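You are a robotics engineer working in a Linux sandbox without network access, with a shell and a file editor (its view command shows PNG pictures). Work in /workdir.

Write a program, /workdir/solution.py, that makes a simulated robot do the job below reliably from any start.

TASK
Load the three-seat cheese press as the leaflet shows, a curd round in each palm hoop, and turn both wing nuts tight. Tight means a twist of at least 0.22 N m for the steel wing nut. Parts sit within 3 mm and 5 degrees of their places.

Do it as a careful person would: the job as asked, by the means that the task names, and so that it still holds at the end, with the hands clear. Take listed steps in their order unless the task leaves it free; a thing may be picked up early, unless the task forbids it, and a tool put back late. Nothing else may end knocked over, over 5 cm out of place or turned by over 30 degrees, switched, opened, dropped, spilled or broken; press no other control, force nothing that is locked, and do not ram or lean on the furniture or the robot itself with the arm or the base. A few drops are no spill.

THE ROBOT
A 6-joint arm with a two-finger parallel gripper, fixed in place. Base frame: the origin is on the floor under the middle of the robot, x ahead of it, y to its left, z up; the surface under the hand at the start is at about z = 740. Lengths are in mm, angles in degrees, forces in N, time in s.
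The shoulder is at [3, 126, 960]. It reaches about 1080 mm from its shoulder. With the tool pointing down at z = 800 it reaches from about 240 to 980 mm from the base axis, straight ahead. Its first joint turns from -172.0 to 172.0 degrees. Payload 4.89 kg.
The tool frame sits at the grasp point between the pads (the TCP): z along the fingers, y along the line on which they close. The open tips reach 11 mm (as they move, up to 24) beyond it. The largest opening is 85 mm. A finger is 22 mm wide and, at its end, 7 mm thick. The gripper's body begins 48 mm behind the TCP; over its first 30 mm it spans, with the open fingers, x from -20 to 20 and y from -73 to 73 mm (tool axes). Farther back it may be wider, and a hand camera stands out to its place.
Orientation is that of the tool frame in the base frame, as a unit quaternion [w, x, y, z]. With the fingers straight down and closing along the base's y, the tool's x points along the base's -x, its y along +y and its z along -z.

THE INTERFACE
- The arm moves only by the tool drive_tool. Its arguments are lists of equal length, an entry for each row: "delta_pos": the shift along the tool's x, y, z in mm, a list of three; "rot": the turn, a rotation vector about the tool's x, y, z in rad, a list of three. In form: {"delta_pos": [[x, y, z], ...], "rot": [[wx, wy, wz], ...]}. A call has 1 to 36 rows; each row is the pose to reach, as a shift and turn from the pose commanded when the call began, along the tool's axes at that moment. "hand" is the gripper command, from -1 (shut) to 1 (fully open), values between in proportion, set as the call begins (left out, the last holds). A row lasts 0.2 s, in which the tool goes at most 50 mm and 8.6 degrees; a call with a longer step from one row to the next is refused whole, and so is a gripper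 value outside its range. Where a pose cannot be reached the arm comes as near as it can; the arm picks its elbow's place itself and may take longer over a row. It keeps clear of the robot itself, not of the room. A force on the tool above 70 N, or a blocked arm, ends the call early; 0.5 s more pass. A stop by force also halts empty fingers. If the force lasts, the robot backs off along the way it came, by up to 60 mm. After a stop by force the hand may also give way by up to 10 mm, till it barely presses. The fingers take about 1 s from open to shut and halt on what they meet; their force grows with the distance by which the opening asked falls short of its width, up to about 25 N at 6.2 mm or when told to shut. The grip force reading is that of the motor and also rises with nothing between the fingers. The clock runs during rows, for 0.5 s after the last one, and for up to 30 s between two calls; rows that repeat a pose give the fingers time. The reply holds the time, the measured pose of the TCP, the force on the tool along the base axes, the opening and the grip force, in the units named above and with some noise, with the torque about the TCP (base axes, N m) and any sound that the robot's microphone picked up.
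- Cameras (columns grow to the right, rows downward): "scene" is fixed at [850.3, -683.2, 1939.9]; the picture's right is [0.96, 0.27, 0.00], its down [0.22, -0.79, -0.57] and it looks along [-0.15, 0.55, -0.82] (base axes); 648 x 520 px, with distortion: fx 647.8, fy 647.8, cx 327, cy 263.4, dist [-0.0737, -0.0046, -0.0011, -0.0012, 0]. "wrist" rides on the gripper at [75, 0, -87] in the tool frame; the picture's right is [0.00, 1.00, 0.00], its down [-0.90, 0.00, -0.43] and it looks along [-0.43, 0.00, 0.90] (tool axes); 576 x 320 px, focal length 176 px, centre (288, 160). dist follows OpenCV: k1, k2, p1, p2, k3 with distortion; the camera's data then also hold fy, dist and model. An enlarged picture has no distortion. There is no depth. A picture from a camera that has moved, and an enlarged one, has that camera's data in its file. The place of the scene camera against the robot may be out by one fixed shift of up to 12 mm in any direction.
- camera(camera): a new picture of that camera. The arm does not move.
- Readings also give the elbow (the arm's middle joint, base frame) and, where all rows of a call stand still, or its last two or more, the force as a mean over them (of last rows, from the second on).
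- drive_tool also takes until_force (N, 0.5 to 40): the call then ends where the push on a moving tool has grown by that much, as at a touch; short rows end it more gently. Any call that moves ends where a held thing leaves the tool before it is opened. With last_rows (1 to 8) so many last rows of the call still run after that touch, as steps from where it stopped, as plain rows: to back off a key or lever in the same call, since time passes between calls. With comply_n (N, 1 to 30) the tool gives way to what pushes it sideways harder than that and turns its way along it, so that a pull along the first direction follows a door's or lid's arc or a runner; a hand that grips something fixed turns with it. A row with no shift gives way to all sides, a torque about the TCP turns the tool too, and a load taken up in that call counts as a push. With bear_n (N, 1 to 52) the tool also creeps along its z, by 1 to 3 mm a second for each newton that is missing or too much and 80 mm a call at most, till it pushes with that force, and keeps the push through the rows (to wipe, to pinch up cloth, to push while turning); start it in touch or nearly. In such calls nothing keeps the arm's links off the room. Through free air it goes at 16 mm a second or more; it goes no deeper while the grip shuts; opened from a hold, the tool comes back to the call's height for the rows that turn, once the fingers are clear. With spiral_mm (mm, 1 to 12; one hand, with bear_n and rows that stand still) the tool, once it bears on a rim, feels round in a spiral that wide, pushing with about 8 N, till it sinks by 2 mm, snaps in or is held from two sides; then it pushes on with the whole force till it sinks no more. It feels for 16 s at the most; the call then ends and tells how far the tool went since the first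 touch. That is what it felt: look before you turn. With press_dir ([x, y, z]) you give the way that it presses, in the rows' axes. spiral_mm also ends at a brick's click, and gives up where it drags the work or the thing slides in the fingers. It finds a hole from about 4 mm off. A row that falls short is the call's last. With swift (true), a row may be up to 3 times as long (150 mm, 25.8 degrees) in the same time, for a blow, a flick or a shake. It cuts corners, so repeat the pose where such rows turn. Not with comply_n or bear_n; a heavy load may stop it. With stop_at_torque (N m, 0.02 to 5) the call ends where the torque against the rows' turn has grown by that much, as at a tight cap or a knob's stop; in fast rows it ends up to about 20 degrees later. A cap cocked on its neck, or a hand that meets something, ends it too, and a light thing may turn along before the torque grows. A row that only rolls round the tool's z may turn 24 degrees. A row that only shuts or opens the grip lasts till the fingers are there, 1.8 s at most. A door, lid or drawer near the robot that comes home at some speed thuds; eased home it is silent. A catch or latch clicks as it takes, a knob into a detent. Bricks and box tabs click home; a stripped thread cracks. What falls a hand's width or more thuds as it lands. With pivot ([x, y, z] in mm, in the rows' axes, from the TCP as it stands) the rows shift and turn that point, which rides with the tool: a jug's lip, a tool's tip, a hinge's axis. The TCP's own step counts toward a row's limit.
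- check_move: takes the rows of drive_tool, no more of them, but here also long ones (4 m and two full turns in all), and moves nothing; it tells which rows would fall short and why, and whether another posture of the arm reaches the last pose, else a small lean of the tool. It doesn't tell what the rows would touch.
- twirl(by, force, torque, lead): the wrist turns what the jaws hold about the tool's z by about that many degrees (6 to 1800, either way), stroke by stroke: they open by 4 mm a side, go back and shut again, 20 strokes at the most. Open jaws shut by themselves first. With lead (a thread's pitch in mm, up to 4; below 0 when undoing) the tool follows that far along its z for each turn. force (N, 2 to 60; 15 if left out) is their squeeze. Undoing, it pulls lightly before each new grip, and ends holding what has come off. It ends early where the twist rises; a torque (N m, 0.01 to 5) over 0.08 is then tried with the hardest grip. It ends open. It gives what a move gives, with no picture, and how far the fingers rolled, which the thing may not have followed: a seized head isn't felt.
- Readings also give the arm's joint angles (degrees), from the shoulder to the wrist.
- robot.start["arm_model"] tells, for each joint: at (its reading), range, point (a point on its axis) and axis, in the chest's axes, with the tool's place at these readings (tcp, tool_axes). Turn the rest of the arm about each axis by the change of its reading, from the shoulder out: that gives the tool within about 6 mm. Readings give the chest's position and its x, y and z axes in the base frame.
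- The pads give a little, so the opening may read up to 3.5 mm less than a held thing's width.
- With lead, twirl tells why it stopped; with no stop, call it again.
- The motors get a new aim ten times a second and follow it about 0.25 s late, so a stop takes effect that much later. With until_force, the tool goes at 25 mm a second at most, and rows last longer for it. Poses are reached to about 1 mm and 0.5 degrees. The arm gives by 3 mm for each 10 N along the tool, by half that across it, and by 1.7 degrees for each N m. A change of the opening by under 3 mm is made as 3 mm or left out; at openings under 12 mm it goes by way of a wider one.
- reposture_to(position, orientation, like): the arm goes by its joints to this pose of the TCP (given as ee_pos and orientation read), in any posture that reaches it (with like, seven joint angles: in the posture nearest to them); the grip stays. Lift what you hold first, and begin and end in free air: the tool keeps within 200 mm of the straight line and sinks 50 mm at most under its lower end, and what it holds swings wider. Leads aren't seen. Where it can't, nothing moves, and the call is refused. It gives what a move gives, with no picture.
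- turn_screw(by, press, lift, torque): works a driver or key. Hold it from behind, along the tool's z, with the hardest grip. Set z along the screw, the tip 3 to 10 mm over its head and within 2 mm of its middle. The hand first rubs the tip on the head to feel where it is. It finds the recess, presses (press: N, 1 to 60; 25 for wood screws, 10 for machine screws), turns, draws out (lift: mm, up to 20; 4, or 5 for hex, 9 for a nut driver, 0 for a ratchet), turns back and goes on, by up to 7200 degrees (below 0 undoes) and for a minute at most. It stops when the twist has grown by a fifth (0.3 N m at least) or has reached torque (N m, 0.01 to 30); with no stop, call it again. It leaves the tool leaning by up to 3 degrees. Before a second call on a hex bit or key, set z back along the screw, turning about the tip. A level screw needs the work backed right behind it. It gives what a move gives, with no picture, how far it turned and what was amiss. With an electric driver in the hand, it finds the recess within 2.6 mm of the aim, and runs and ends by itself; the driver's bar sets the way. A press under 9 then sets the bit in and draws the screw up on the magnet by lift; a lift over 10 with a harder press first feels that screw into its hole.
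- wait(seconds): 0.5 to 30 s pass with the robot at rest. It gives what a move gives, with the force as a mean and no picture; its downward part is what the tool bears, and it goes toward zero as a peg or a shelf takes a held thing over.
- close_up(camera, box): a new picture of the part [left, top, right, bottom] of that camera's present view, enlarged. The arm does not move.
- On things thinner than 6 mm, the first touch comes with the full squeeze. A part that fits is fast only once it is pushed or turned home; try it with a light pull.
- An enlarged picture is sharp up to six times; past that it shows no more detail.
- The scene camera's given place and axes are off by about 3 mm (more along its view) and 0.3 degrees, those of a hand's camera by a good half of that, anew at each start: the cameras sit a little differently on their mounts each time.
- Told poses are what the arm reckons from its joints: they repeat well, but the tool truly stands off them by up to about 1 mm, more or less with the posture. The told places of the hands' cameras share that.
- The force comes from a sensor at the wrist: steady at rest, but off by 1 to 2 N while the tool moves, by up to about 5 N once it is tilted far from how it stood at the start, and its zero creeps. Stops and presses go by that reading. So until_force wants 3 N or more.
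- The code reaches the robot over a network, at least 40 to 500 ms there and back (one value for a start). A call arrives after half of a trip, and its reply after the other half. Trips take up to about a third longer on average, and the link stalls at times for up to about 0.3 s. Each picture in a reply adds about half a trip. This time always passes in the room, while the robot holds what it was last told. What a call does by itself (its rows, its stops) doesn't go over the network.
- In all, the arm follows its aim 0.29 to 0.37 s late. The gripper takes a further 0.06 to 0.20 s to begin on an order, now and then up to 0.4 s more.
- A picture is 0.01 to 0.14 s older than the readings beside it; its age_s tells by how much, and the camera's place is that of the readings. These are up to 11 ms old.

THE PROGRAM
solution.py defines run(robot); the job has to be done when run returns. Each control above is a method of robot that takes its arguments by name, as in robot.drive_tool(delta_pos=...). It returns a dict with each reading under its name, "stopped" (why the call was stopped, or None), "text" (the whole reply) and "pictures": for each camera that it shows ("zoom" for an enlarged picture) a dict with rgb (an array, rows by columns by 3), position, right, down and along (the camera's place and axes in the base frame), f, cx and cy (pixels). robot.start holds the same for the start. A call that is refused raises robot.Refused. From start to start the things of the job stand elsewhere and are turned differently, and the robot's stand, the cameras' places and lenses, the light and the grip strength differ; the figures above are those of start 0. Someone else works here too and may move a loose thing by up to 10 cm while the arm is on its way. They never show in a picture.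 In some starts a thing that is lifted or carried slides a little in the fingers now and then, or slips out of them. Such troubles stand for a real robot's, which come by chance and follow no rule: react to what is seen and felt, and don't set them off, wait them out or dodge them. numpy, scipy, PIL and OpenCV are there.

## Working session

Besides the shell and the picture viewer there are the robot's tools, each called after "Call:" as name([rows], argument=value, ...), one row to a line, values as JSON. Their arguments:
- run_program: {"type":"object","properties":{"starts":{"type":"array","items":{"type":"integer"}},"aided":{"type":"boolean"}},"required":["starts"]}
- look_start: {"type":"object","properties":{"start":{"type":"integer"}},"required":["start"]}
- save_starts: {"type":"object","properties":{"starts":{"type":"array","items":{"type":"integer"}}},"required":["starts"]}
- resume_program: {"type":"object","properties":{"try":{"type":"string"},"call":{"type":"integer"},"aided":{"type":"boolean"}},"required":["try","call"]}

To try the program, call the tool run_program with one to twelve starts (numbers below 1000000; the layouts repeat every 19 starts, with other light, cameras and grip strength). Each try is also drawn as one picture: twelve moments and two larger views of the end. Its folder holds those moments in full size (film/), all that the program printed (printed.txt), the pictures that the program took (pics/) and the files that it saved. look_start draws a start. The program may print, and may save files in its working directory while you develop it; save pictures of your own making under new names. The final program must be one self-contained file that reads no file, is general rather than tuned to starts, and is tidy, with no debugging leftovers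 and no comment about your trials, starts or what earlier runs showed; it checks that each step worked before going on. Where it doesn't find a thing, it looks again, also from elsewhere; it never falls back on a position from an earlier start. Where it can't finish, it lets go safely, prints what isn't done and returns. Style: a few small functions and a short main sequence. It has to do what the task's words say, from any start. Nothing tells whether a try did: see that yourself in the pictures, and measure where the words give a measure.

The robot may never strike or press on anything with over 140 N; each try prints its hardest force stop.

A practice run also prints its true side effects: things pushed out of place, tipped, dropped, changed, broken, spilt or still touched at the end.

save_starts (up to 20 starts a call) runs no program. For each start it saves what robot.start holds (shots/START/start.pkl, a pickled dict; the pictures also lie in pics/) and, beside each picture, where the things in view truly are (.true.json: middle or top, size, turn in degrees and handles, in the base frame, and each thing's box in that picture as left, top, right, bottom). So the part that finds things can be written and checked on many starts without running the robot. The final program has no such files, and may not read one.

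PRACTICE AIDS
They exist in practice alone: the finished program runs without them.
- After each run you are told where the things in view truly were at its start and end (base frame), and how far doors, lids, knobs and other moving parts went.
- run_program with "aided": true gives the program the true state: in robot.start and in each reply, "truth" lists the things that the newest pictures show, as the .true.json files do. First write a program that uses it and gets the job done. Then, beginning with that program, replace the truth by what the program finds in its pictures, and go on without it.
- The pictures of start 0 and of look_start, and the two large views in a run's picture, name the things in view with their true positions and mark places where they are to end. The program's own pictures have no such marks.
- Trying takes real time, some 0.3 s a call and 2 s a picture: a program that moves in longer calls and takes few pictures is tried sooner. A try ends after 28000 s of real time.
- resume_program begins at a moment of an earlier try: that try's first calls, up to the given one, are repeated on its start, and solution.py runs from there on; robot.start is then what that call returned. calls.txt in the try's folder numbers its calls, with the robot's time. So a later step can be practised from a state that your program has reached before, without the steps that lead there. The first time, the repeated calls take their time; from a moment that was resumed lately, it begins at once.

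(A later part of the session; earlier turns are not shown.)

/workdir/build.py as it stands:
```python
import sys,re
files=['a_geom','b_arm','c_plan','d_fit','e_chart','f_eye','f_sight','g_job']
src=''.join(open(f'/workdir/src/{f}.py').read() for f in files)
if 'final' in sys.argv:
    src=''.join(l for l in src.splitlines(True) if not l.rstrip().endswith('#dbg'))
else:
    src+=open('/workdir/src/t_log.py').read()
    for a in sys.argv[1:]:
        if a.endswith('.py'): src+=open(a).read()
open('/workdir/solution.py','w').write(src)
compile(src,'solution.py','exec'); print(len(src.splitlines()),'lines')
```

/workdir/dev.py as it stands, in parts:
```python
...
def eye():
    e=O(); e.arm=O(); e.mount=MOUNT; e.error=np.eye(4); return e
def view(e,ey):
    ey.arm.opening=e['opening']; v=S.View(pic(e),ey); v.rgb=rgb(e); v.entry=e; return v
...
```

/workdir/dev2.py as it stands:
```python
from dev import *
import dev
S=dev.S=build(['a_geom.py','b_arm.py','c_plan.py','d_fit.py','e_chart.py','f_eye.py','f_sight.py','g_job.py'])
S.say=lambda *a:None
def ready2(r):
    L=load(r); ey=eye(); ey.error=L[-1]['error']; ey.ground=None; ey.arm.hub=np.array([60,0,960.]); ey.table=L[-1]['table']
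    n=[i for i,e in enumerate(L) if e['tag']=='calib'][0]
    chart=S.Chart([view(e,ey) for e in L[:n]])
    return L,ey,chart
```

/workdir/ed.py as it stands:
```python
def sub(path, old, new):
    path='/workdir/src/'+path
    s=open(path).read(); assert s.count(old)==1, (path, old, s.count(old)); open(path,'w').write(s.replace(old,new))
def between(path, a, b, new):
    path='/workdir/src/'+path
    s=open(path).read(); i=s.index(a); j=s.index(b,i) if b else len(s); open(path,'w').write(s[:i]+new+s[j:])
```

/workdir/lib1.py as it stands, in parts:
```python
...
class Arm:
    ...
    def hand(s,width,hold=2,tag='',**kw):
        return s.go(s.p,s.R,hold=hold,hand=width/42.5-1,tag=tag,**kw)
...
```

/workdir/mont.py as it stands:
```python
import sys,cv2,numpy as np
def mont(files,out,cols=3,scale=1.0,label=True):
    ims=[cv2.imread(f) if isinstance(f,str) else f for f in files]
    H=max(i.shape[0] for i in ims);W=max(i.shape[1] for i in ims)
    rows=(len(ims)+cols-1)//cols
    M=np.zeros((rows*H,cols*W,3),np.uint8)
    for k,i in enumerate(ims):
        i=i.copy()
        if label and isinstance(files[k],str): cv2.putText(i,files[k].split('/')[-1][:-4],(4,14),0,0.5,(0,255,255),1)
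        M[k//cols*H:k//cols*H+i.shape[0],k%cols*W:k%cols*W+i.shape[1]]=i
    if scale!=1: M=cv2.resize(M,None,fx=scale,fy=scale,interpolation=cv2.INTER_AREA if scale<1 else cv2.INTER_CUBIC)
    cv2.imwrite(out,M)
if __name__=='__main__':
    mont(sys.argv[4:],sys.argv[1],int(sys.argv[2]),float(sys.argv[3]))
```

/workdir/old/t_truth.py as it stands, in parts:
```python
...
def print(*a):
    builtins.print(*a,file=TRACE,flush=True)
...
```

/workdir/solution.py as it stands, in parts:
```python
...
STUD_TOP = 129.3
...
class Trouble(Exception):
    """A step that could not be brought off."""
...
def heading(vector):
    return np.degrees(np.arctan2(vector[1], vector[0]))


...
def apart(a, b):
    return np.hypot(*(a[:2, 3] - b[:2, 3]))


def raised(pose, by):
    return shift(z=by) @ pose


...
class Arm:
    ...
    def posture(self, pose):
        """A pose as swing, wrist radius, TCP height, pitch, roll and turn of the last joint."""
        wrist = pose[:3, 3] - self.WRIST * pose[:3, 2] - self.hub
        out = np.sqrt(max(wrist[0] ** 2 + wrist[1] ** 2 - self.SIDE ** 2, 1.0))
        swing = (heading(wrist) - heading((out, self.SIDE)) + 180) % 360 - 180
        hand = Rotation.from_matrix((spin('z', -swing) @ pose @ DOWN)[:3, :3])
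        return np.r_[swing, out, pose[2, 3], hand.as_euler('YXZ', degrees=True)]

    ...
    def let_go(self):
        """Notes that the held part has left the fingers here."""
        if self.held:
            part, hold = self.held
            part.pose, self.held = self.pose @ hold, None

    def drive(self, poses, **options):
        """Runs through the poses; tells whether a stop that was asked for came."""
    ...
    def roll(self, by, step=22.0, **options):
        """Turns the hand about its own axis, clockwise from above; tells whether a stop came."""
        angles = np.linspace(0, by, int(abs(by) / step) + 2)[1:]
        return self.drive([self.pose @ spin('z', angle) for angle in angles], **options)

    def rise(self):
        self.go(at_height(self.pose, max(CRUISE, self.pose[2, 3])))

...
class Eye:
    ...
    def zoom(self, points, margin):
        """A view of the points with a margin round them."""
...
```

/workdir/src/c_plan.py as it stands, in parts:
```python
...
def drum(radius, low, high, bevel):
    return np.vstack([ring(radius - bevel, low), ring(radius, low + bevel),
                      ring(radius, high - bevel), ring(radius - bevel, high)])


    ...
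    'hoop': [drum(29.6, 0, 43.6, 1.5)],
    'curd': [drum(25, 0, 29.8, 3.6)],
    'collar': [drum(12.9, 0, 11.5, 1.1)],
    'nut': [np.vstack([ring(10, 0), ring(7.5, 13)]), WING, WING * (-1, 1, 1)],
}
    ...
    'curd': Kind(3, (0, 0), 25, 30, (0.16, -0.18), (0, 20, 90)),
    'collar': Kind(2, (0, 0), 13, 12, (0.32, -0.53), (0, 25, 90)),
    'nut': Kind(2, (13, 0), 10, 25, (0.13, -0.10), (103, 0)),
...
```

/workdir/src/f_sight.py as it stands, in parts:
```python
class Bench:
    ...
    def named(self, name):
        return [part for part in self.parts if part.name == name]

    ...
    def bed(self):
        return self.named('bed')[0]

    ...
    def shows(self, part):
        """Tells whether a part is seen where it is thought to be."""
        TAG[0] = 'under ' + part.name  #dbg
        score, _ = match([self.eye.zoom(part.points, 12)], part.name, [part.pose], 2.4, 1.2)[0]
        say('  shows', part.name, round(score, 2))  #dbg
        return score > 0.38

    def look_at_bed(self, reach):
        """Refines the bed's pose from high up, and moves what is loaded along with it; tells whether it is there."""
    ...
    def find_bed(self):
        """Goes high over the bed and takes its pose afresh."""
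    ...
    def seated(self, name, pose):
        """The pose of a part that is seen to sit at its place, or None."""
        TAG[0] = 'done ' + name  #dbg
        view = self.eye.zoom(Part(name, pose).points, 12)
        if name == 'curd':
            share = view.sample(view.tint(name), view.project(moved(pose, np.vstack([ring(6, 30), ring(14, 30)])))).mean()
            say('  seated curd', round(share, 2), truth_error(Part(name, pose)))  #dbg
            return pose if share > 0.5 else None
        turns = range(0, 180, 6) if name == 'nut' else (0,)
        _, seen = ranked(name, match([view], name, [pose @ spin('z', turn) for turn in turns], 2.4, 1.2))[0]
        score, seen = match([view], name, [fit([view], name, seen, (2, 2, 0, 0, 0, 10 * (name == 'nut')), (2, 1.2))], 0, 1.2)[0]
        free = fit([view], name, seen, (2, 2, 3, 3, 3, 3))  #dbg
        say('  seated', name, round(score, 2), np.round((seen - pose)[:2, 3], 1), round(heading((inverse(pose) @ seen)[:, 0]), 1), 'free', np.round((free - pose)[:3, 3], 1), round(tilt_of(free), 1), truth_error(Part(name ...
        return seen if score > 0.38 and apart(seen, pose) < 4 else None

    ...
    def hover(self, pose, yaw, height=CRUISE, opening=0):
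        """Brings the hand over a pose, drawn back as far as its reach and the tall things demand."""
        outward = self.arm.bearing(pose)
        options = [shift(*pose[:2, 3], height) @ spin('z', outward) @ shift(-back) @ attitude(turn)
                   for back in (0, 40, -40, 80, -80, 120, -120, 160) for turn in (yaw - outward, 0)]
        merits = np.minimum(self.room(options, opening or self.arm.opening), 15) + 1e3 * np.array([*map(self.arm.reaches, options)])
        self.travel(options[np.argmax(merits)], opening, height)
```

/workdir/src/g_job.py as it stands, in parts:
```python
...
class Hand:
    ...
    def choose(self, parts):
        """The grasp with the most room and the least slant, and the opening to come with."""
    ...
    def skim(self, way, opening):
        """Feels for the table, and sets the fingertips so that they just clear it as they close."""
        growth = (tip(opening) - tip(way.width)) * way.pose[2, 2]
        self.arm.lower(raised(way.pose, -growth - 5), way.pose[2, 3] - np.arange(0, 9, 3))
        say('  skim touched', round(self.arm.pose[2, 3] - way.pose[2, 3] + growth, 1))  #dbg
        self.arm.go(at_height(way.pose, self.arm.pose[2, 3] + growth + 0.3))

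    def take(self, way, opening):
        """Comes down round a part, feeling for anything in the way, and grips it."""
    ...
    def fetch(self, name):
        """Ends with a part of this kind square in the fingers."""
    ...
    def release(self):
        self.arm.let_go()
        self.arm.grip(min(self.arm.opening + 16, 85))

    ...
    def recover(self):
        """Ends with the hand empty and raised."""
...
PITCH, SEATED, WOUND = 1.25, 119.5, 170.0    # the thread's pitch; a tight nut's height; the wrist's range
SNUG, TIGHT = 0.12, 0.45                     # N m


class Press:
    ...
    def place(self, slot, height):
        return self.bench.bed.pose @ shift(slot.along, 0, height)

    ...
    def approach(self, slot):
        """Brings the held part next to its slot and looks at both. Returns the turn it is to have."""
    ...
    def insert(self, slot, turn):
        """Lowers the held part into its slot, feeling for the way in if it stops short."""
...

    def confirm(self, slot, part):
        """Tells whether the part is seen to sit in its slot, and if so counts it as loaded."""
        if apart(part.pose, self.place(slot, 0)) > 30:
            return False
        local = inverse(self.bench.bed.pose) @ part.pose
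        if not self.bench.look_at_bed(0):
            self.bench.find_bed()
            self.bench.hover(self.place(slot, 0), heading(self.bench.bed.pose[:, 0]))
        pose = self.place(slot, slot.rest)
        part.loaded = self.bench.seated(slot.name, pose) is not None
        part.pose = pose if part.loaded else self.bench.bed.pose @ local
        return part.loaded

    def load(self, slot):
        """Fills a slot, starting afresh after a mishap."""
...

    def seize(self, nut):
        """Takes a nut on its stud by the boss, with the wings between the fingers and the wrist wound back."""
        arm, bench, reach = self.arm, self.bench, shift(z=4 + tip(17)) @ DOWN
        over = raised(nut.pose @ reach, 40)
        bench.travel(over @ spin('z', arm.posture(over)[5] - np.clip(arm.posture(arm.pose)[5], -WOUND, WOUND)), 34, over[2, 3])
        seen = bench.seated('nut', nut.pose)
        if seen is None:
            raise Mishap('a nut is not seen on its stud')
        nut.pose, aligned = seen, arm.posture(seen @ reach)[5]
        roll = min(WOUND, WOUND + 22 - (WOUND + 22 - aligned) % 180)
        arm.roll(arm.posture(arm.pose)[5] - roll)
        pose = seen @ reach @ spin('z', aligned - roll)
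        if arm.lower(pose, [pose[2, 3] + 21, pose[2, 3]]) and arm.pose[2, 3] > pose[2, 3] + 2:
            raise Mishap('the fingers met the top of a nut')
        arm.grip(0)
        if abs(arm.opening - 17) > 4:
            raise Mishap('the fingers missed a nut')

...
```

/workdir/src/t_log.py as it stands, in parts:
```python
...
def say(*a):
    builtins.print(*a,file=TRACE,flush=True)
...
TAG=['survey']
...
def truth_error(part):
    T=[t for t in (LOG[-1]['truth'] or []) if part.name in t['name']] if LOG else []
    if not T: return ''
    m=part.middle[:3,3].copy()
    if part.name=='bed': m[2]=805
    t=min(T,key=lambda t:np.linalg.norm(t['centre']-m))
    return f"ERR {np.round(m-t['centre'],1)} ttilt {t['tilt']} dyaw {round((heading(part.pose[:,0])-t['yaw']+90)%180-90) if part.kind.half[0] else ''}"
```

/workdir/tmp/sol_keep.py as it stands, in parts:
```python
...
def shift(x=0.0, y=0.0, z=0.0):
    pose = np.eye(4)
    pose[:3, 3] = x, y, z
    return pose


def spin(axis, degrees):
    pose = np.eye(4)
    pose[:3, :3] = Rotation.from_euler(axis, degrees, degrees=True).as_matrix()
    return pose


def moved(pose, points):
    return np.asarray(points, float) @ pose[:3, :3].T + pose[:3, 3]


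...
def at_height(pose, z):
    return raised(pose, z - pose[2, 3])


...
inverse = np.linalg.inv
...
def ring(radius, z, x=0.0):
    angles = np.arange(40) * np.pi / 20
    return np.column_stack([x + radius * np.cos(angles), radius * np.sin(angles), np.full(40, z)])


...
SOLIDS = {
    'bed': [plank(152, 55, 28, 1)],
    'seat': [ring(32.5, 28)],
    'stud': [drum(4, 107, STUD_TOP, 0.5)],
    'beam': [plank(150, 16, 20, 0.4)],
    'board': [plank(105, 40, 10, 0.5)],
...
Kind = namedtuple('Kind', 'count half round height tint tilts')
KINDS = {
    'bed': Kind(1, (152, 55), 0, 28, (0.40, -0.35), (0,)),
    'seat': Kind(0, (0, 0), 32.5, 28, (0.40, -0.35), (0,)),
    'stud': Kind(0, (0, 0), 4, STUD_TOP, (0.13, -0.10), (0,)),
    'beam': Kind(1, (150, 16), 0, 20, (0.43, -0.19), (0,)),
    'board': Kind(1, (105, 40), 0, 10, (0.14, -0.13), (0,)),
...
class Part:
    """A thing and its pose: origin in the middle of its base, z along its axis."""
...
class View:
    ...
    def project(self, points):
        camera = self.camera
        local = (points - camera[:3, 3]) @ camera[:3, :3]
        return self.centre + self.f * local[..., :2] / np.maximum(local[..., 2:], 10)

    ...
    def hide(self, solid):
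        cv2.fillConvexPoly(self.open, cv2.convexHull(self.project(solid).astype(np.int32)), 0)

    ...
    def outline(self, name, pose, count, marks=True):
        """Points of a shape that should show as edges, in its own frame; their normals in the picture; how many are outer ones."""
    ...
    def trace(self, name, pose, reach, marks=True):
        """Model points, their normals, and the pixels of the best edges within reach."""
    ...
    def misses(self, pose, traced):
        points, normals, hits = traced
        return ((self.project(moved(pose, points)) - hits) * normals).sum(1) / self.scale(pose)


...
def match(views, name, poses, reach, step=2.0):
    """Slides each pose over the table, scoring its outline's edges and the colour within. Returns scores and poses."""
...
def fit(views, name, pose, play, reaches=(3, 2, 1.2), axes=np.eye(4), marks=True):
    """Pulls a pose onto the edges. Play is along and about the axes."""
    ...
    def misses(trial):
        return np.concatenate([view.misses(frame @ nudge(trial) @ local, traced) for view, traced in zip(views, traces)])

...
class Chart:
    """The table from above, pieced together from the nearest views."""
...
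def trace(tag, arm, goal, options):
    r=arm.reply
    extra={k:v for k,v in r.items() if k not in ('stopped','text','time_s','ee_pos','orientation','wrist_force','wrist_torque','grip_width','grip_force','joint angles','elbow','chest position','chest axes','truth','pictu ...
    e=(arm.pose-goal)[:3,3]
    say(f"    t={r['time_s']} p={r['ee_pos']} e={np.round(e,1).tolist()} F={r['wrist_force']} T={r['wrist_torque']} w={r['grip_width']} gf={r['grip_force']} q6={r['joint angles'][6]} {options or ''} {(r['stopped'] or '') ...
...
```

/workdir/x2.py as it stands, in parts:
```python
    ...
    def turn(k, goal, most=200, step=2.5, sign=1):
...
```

View /workdir/tmp/m.png

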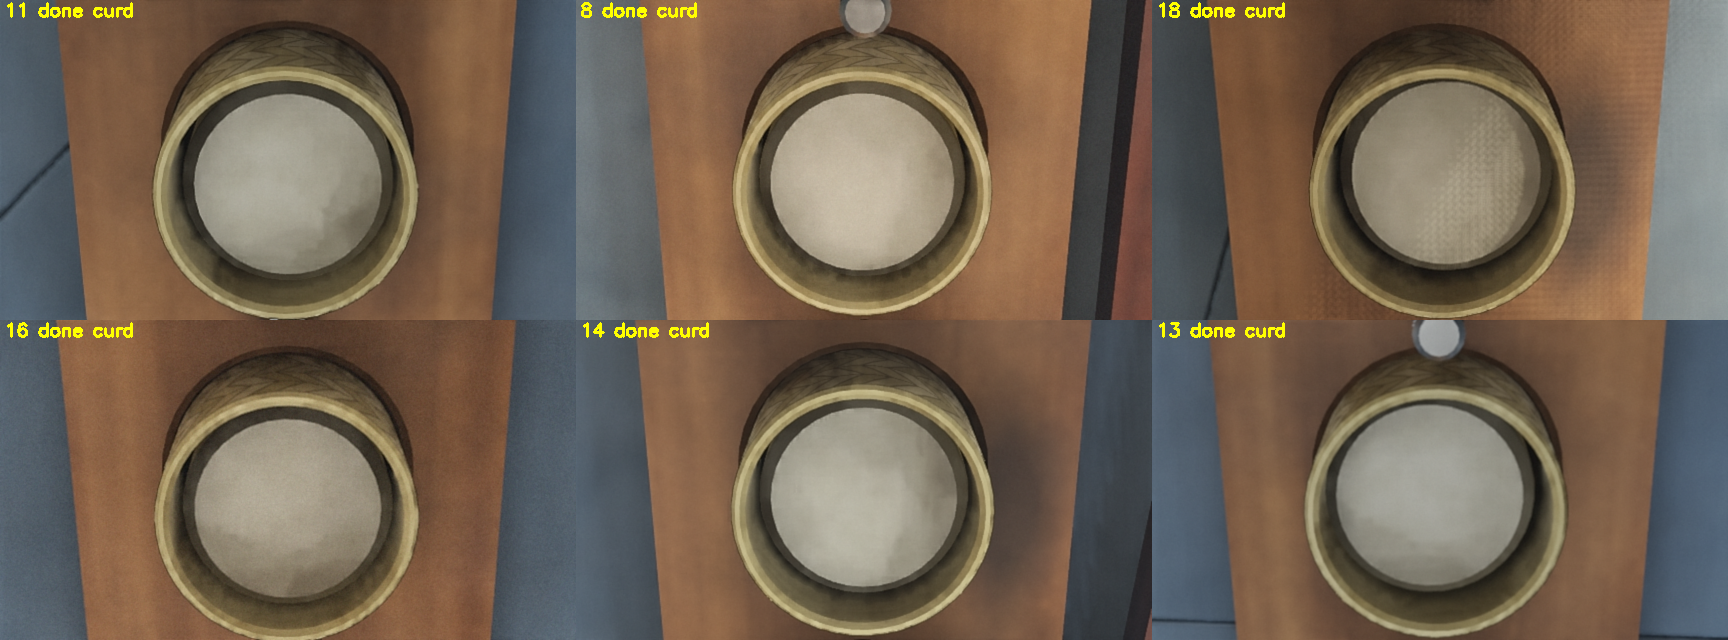

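```bash
cd /workdir && cat > t25.py <<'E'
import sys,glob,numpy as np
from dev2 import *
np.set_printoptions(suppress=True,precision=1)
S.KINDS['face']=S.Kind(0,(0,0),21.4,30,(0.16,-0.18),(0,))
A=[]
for d in sorted(glob.glob('runs/029_start*'))+sorted(glob.glob('runs/025_start[2356]')):
    L=load(d); ey=eye(); ey.error=L[-1]['error']; ey.arm.hub=np.array([60,0,960.]); ey.table=L[-1]['table']; ey.ground=None
    n=[i for i,e in enumerate(L) if e['tag']=='calib'][0]
    S.Chart([view(e,ey) for e in L[:n]])
    for i,e in enumerate(L):
        if e['tag']=='done curd':
            T=e['truth']; tcp=e['pose']
            def near(nm): return min([t for t in T if nm in t['name']],key=lambda t:np.hypot(*(np.array(t['centre'][:2])-tcp[:2,3])))
            c,h,b=near('curd'),near('hoop'),near('bed')
            v=view(e,ey); vb=view(L[i-1],ey)
            bp=S.shift(*b['centre'][:2],740)@S.spin('z',b['yaw'])
            for t in T:
                if 'hoop' in t['name'] and t['centre'][2]>775: vb.hide(S.Part('hoop',S.shift(*t['centre'][:2],761)).points)
            bp=S.fit([vb],'bed',bp,(2,2,0,0,0,1),(2,1.2))
            k=round((S.inverse(bp)@tcp)[0,3]/80); seat=(bp@S.shift(80*k,0,21))
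            hp=S.fit([v],'hoop',seat,(2,2,0,0,0,0),(2,1.2))
            best=[]
            for r in (21.0,21.4,21.8):
                S.SOLIDS['face']=[S.ring(r,30)]
                sc,p=S.match([v],'face',[seat],4.2,0.7)[0]
                p=S.fit([v],'face',p,(2,2,0,0,0,0),(1.5,1))
                best.append((np.median(v.misses(p,v.trace('face',p,1))),p,sc))
            p=best[1][1]
            R=tcp[:2,:2].T
            cs=R@(p-seat)[:2,3]; ch=R@(p-hp)[:2,3]; er=R@(p[:2,3]-c['centre'][:2]); eh=R@(hp[:2,3]-h['centre'][:2])
            A.append(np.r_[cs,ch,er,eh,np.hypot(*cs),np.hypot(*ch)])
            if '-v' in sys.argv: print(d[-7:],k,'curd-seat',cs,round(np.hypot(*cs),1),'curd-hoop',ch,round(np.hypot(*ch),1),'err',er,np.round([b[0] for b in best],2),round(best[1][2],2))
A=np.array(A); np.set_printoptions(precision=2);print(A.mean(0),A.std(0)); print(np.sort(A[:,-2])); print(np.sort(A[:,-1]))
E
python t25.py -v | tail -22
```

```text
_start8 0 curd-seat [0.8 0.7] 1.1 curd-hoop [0.5 0.4] 0.7 err [1.5 0.5] [-0.2 -0.2 -0.1] 0.53
_start8 1 curd-seat [ 1.6 -0.1] 1.6 curd-hoop [ 1.6 -0.4] 1.6 err [0.3 1.4] [-0.  -0.3 -0.1] 0.52
_start9 -1 curd-seat [ 2.1 -0.4] 2.1 curd-hoop [ 1.7 -0.4] 1.7 err [-0.1  0.4] [-0.1 -0.2 -0.2] 0.47
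_start9 0 curd-seat [1.7 0.2] 1.7 curd-hoop [1.5 0.9] 1.8 err [ 0.6 -1.2] [-0.  -0.2 -0.2] 0.48
_start9 1 curd-seat [0.  0.1] 0.1 curd-hoop [-0.1  0.2] 0.2 err [ 1.3 -0.8] [-0.1 -0.3 -0.1] 0.52
_start2 1 curd-seat [ 2.7 -0.3] 2.7 curd-hoop [ 2.3 -0.6] 2.4 err [ 0.3 -1. ] [ 0.  -0.2 -0.1] 0.5
_start2 0 curd-seat [ 0.1 -0.1] 0.1 curd-hoop [0.2 0.4] 0.5 err [0.1 0.3] [-0.1 -0.2 -0.1] 0.52
_start2 -1 curd-seat [1.  2.8] 3.0 curd-hoop [1.3 2. ] 2.3 err [1.2 0.5] [-0.1 -0.2 -0.1] 0.48
_start3 1 curd-seat [2.6 0.6] 2.7 curd-hoop [2.4 0.7] 2.5 err [0.8 0.2] [-0.1 -0.3 -0.1] 0.51
_start3 0 curd-seat [2.1 0. ] 2.1 curd-hoop [ 1.9 -0.2] 2.0 err [ 0.8 -1. ] [ 0.  -0.2 -0.1] 0.53
_start3 -1 curd-seat [-1.4  0.5] 1.5 curd-hoop [-0.7  0.5] 0.9 err [ 0.7 -0.4] [-0.2 -0.3 -0.1] 0.55
_start5 1 curd-seat [0.6 1.6] 1.7 curd-hoop [0.7 1.1] 1.3 err [0.5 0.7] [-0.1 -0.2 -0.1] 0.51
_start5 0 curd-seat [ 2.3 -0.3] 2.3 curd-hoop [2.3 0.1] 2.3 err [0.4 1.5] [-0.1 -0.2 -0.1] 0.52
_start5 -1 curd-seat [-0.5 -0.5] 0.7 curd-hoop [-1.  -0.1] 1.0 err [0.7 2.2] [-0.1 -0.2 -0.1] 0.51
_start6 1 curd-seat [-0.   1.5] 1.5 curd-hoop [0.7 1.2] 1.4 err [ 0.3 -0.9] [-0.2 -0.2 -0.2] 0.51
_start6 0 curd-seat [-1.8  0.4] 1.8 curd-hoop [-1.1 -0.2] 1.2 err [ 0.6 -1.5] [-0.2 -0.2 -0.1] 0.53
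_start6 -1 curd-seat [-0.5  1. ] 1.2 curd-hoop [-0.4  0.9] 1.0 err [ 0.9 -0.3] [-0.1 -0.3 -0.1] 0.51
[0.36 0.02 0.4  0.05 0.54 0.   0.02 0.07 1.61 1.33] [1.31 1.1  1.07 0.91 0.54 0.78 0.59 0.6  0.7  0.59]
[0.02 0.08 0.11 0.68 0.73 0.78 0.81 1.   1.07 1.07 1.09 1.09 1.13 1.16 1.2  1.31 1.38 1.45 1.46 1.49 1.5  1.51 1.52 1.56 1.57 1.66 1.67 1.71 1.71 1.83 1.86 1.88 2.01 2.09 2.09 2.11 2.11 2.2  2.26
 2.32 2.32 2.33 2.44 2.49 2.69 2.69 2.9  3.01]
[0.2  0.32 0.44 0.45 0.45 0.66 0.84 0.86 0.87 0.88 0.92 0.93 0.93 0.94 0.96 1.   1.01 1.02 1.03 1.04 1.08 1.17 1.22 1.23 1.24 1.25 1.26 1.28 1.42 1.42 1.56 1.62 1.63 1.71 1.76 1.79 1.83 1.86 1.92
 1.95 2.02 2.02 2.17 2.26 2.35 2.38 2.39 2.52]
```

```bash
cd /workdir && cat > t26.py <<'E'
import sys,glob,numpy as np,pickle,cv2
from dev2 import *
from mont import mont
np.set_printoptions(suppress=True,precision=2)
S.KINDS['face']=S.Kind(0,(0,0),21.4,30,(0.16,-0.18),(0,))
C=[]
for d in sorted(glob.glob('runs/029_start*'))+sorted(glob.glob('runs/025_start[2356]')):
    L=load(d); ey=eye(); ey.error=L[-1]['error']; ey.arm.hub=np.array([60,0,960.]); ey.table=L[-1]['table']; ey.ground=None
    n=[i for i,e in enumerate(L) if e['tag']=='calib'][0]
    S.Chart([view(e,ey) for e in L[:n]])
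    for i,e in enumerate(L):
        if e['tag']=='done curd':
            T=e['truth']; tcp=e['pose']
            def near(nm): return min([t for t in T if nm in t['name']],key=lambda t:np.hypot(*(np.array(t['centre'][:2])-tcp[:2,3])))
            c,h=near('curd'),near('hoop'); v=view(e,ey)
            seat=S.at_height(S.shift(*tcp[:3,3]),761)
            hp=S.fit([v],'hoop',seat,(2,2,0,0,0,0),(2,1.2))
            C.append((v,seat,hp,tcp[:2,:2].T,np.array(c['centre'][:2])-h['centre'][:2],e))
for r,z in ((20.8,30),(21.1,30),(21.4,30),(21.1,31.5)):
    S.SOLIDS['face']=[S.ring(r,z)]; A=[]; ims=[]
    for v,seat,hp,R,tr,e in C:
        sc,p=S.match([v],'face',[seat],4.2,0.7)[0]
        p=S.fit([v],'face',p,(2,2,0,0,0,0),(1.5,1))
        m=v.misses(p,v.trace('face',p,1))
        A.append(np.r_[R@((p-hp)[:2,3]-tr),np.median(m),np.std(m),sc,np.hypot(*(p-hp)[:2,3])])
        if len(ims)<4 and (r,z)==(21.1,30):
            im=cv2.resize(rgb(e)[:,140:440,::-1],None,fx=1.5,fy=1.5)
            for nm,q in(('face',p),('hoop',hp)):
              for x in v.project(S.moved(q,v.outline(nm,q,70)[0])): cv2.circle(im,np.int32(((x-(140,0)+.5)*1.5-.5)*8),6,(0,0,255),-1,shift=3)
            ims.append(im)
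    if ims: mont(ims,'tmp/m.png',4,1.0)
    A=np.array(A); print(r,z,A.mean(0),A.std(0),np.sort(A[:,-1])[-6:])
E
python t26.py
```

```text
20.8 30 [ 1.05 -0.29 -0.06  0.37  0.39  2.43] [1.24 2.63 0.06 0.03 0.02 1.65] [4.71 4.76 5.15 5.43 5.59 5.96]
21.1 30 [ 0.76 -0.1  -0.1   0.35  0.42  2.32] [1.   2.35 0.06 0.03 0.02 1.38] [4.42 4.57 4.81 4.86 4.9  5.12]
21.4 30 [ 0.66 -0.11 -0.24  0.35  0.52  1.75] [0.87 0.84 0.08 0.02 0.02 0.86] [2.84 2.91 3.01 3.08 3.61 3.76]
21.1 31.5 [ 1.05  0.03 -0.14  0.35  0.45  1.91] [0.89 1.14 0.04 0.03 0.02 0.95] [2.91 2.92 3.17 3.58 3.95 4.94]
```

View /workdir/tmp/m.png

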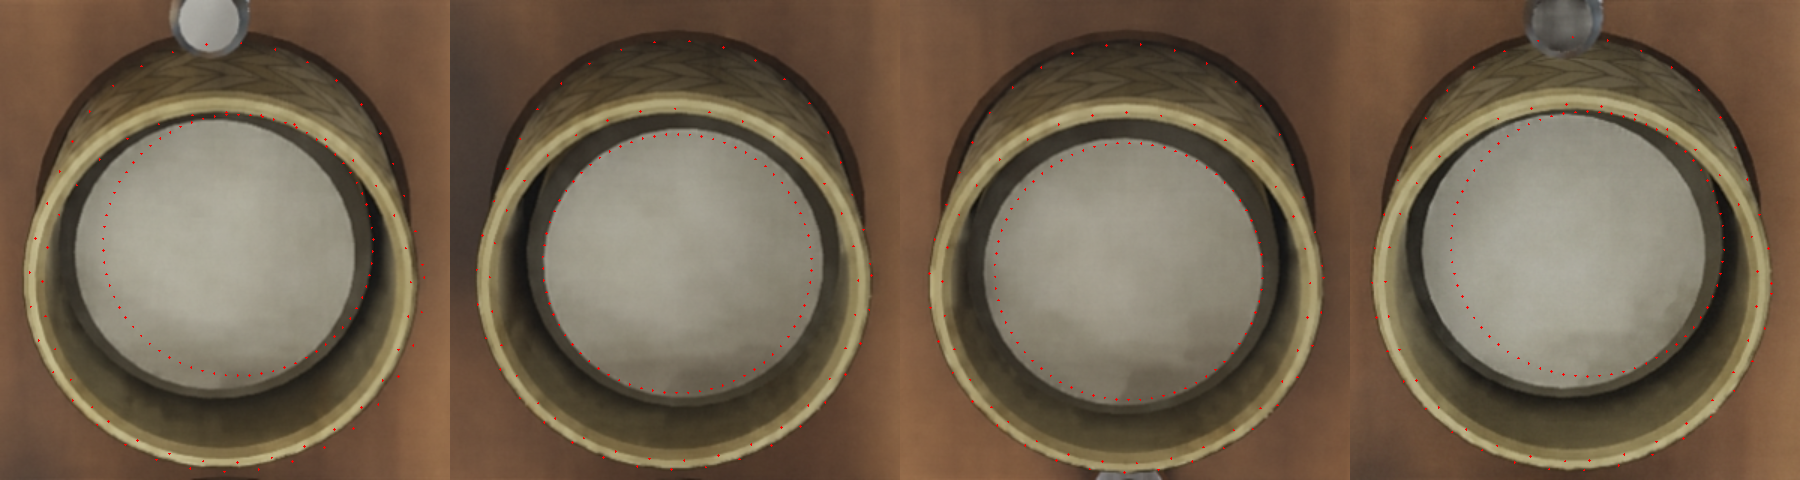

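```bash
cd /workdir && sed -i 's/for r,z in (.*):$/for r,z in ((21.8,30),(22.0,30),(22.2,30),(22.0,29.5)):/; s/(r,z)==(21.1,30)/(r,z)==(22.0,30)/; s/hp=S.fit(\[v\],.hoop.,seat,(2,2,0,0,0,0),(2,1.2))/hp=S.fit([v],"hoop",S.match([v],"hoop",[seat],3.6,1.2)[0][1],(2,2,0,0,0,0),(2,1.2))/' t26.py && python t26.py
```

```text
21.8 30 [ 0.02 -0.03 -0.14  0.05  0.87  1.48] [0.98 0.67 0.02 0.01 0.06 0.7 ] [2.1  2.22 2.66 3.11 3.14 3.34]
22.0 30 [-0.02 -0.03  0.08  0.05  0.87  1.49] [0.98 0.67 0.02 0.01 0.06 0.7 ] [2.14 2.19 2.7  3.16 3.19 3.37]
22.2 30 [-0.06 -0.04  0.26  0.16  0.74  1.59] [1.01 0.66 0.07 0.07 0.04 0.74] [2.25 2.37 2.8  3.29 3.3  3.53]
22.0 29.5 [-0.17 -0.03  0.03  0.05  0.89  1.51] [0.98 0.67 0.02 0.01 0.07 0.69] [2.03 2.08 2.82 3.29 3.35 3.5 ]
```

```bash
cd /workdir && sed -i 's/for r in (21.0,21.4,21.8)/for r in (21.9,21.9)/' t25.py && python t25.py | tail -8; grep -h "moved [5-9][0-9]\.\|MISHAP the fingers missed" runs/029_start*/trace.txt runs/025_start*/trace.txt | grep -v "nut" | head -20 | cut -c1-100
```

```text
[0.06 0.05 0.1  0.08 0.24 0.03 0.02 0.07 1.65 1.37] [1.36 1.12 1.12 0.93 0.53 0.55 0.59 0.6  0.62 0.49]
[0.26 0.5  0.53 0.57 0.58 0.59 0.62 1.05 1.08 1.08 1.26 1.27 1.38 1.39 1.39 1.41 1.43 1.43 1.53 1.54 1.63 1.67 1.67 1.75 1.76 1.77 1.82 1.91 1.91 1.94 1.99 2.03 2.05 2.08 2.09 2.14 2.14 2.19 2.22
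 2.22 2.25 2.28 2.37 2.4  2.44 2.54 2.55 2.65]
[0.15 0.27 0.34 0.45 0.71 0.73 0.81 0.89 0.92 0.95 0.99 1.02 1.06 1.23 1.28 1.28 1.3  1.33 1.35 1.4  1.41 1.41 1.41 1.41 1.42 1.45 1.46 1.47 1.47 1.51 1.53 1.55 1.61 1.64 1.66 1.68 1.69 1.69 1.73
 1.75 1.77 1.88 1.92 2.03 2.1  2.11 2.26 2.39]
  MISHAP the fingers missed a hoop
  look hoop 0.06 [601.8 151.4 769.6] tilt 90 moved 52.4 ERR [102.6  16.5   7.6] ttilt 0 dyaw 
  MISHAP the fingers missed a curd
  MISHAP the fingers missed a collar
  MISHAP the fingers missed a hoop
  MISHAP the fingers missed a hoop
```

```bash
cd /workdir && python - <<'E'
from ed import *
sub('c_plan.py',"    'curd': [drum(25, 0, 29.8, 3.6)],\n","    'curd': [drum(25, 0, 29.8, 3.6)],\n    'face': [ring(21.9, 30)],\n")
sub('c_plan.py',"    'collar': Kind(2,","    'face': Kind(0, (0, 0), 22, 30, (0.16, -0.18), (0,)),\n    'collar': Kind(2,")
between('f_sight.py',"        if name == 'curd':\n            share","        turns = range(0, 180, 6)","")
sub('f_sight.py','''        """The pose of a part that is seen to sit at its place, or None."""
        TAG[0] = 'done ' + name  #dbg
        view = self.eye.zoom(Part(name, pose).points, 12)
''','''        """The pose of a part that is seen to sit at its place, or None. Of a curd, only the top face shows."""
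        TAG[0] = 'done ' + name  #dbg
        view, name = self.eye.zoom(Part(name, pose).points, 12), name.replace('curd', 'face')
''')
sub('f_sight.py',"return seen if score > 0.38 and apart(seen, pose) < 4 else None","return seen if score > 0.38 and apart(seen, pose) < 4.5 else None")
sub('t_log.py',"if part.name in t['name']","if part.name.replace('face','curd') in t['name']")
sub('g_job.py',"raised(way.pose, -growth - 5), way.pose[2, 3] - np.arange(0, 9, 3))","raised(way.pose, -growth - 7), way.pose[2, 3] - np.arange(0, 11, 3))")
between('g_job.py','    def confirm(self','    def seize(','''    def put(self, slot):
        """Fetches a part and brings it into its slot; a nut is given its first turn."""
        self.hand.fetch(slot.name)
        self.insert(slot, self.approach(slot))
        if slot.name == 'nut':
            self.arm.roll(self.arm.posture(self.arm.pose)[5] + WOUND, 15, bear_n=3, stop_at_torque=SNUG)

    def centre(self, slot, part):
        """Shifts a part to the middle of its seat; a curd is pushed there with the wall of its hoop."""
        arm, seat = self.arm, self.place(slot, slot.rest)
        handle = min(self.bench.named(slot.name.replace('curd', 'hoop')), key=lambda other: apart(other.pose, seat))
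        self.hand.take(*self.hand.choose([handle]))
        arm.let_go()
        home = shift(*(seat - handle.pose)[:2, 3]) @ arm.pose
        arm.drive([shift(*(seat - part.pose)[:2, 3] * 1.4 / apart(seat, part.pose), 0.7) @ home] * 4 + [home] * 2)
        handle.pose = seat

    def occupant(self, slot):
        """The part that is newly seen to sit in a slot, or None."""
        bench = self.bench
        for part in bench.named(slot.name):
            if not part.loaded and apart(part.pose, self.place(slot, 0)) < 30:
                local = inverse(bench.bed.pose) @ part.pose
                if not bench.look_at_bed(0):
                    bench.find_bed()
                    bench.hover(self.place(slot, 0), heading(bench.bed.pose[:, 0]))
                seen = bench.seated(slot.name, self.place(slot, slot.rest))
                part.pose = bench.bed.pose @ local if seen is None else seen
                if seen is not None:
                    return part
        return None

    def load(self, slot):
        """Fills a slot, starting afresh after a mishap."""
        part = None
        for _ in range(10):
            try:
                if part:
                    self.centre(slot, part)
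                else:
                    self.put(slot)
                self.hand.release()
                self.arm.rise()
            except Mishap as mishap:
                print('Trying again:', mishap)
                say('  MISHAP', mishap)  #dbg
                self.hand.recover()
            part = self.occupant(slot)
            if part and (slot.rim == STUD_TOP or apart(part.pose, self.place(slot, 0)) < CENTRED):
                part.loaded, self.filled[slot] = True, part
                return
        raise Trouble(f'a {slot.name} is not in its place')

''')
sub('g_job.py',"SNUG, TIGHT = 0.12, 0.45                     # N m\n","SNUG, TIGHT = 0.12, 0.45                     # N m\nCENTRED = 2.5                                # how far off a part may sit where no stud guides it\n")
E
echo "CENTRED = 1.3" > x4.py; python build.py x4.py; grep -n "confirm" solution.py
```

```text
1405 lines
```

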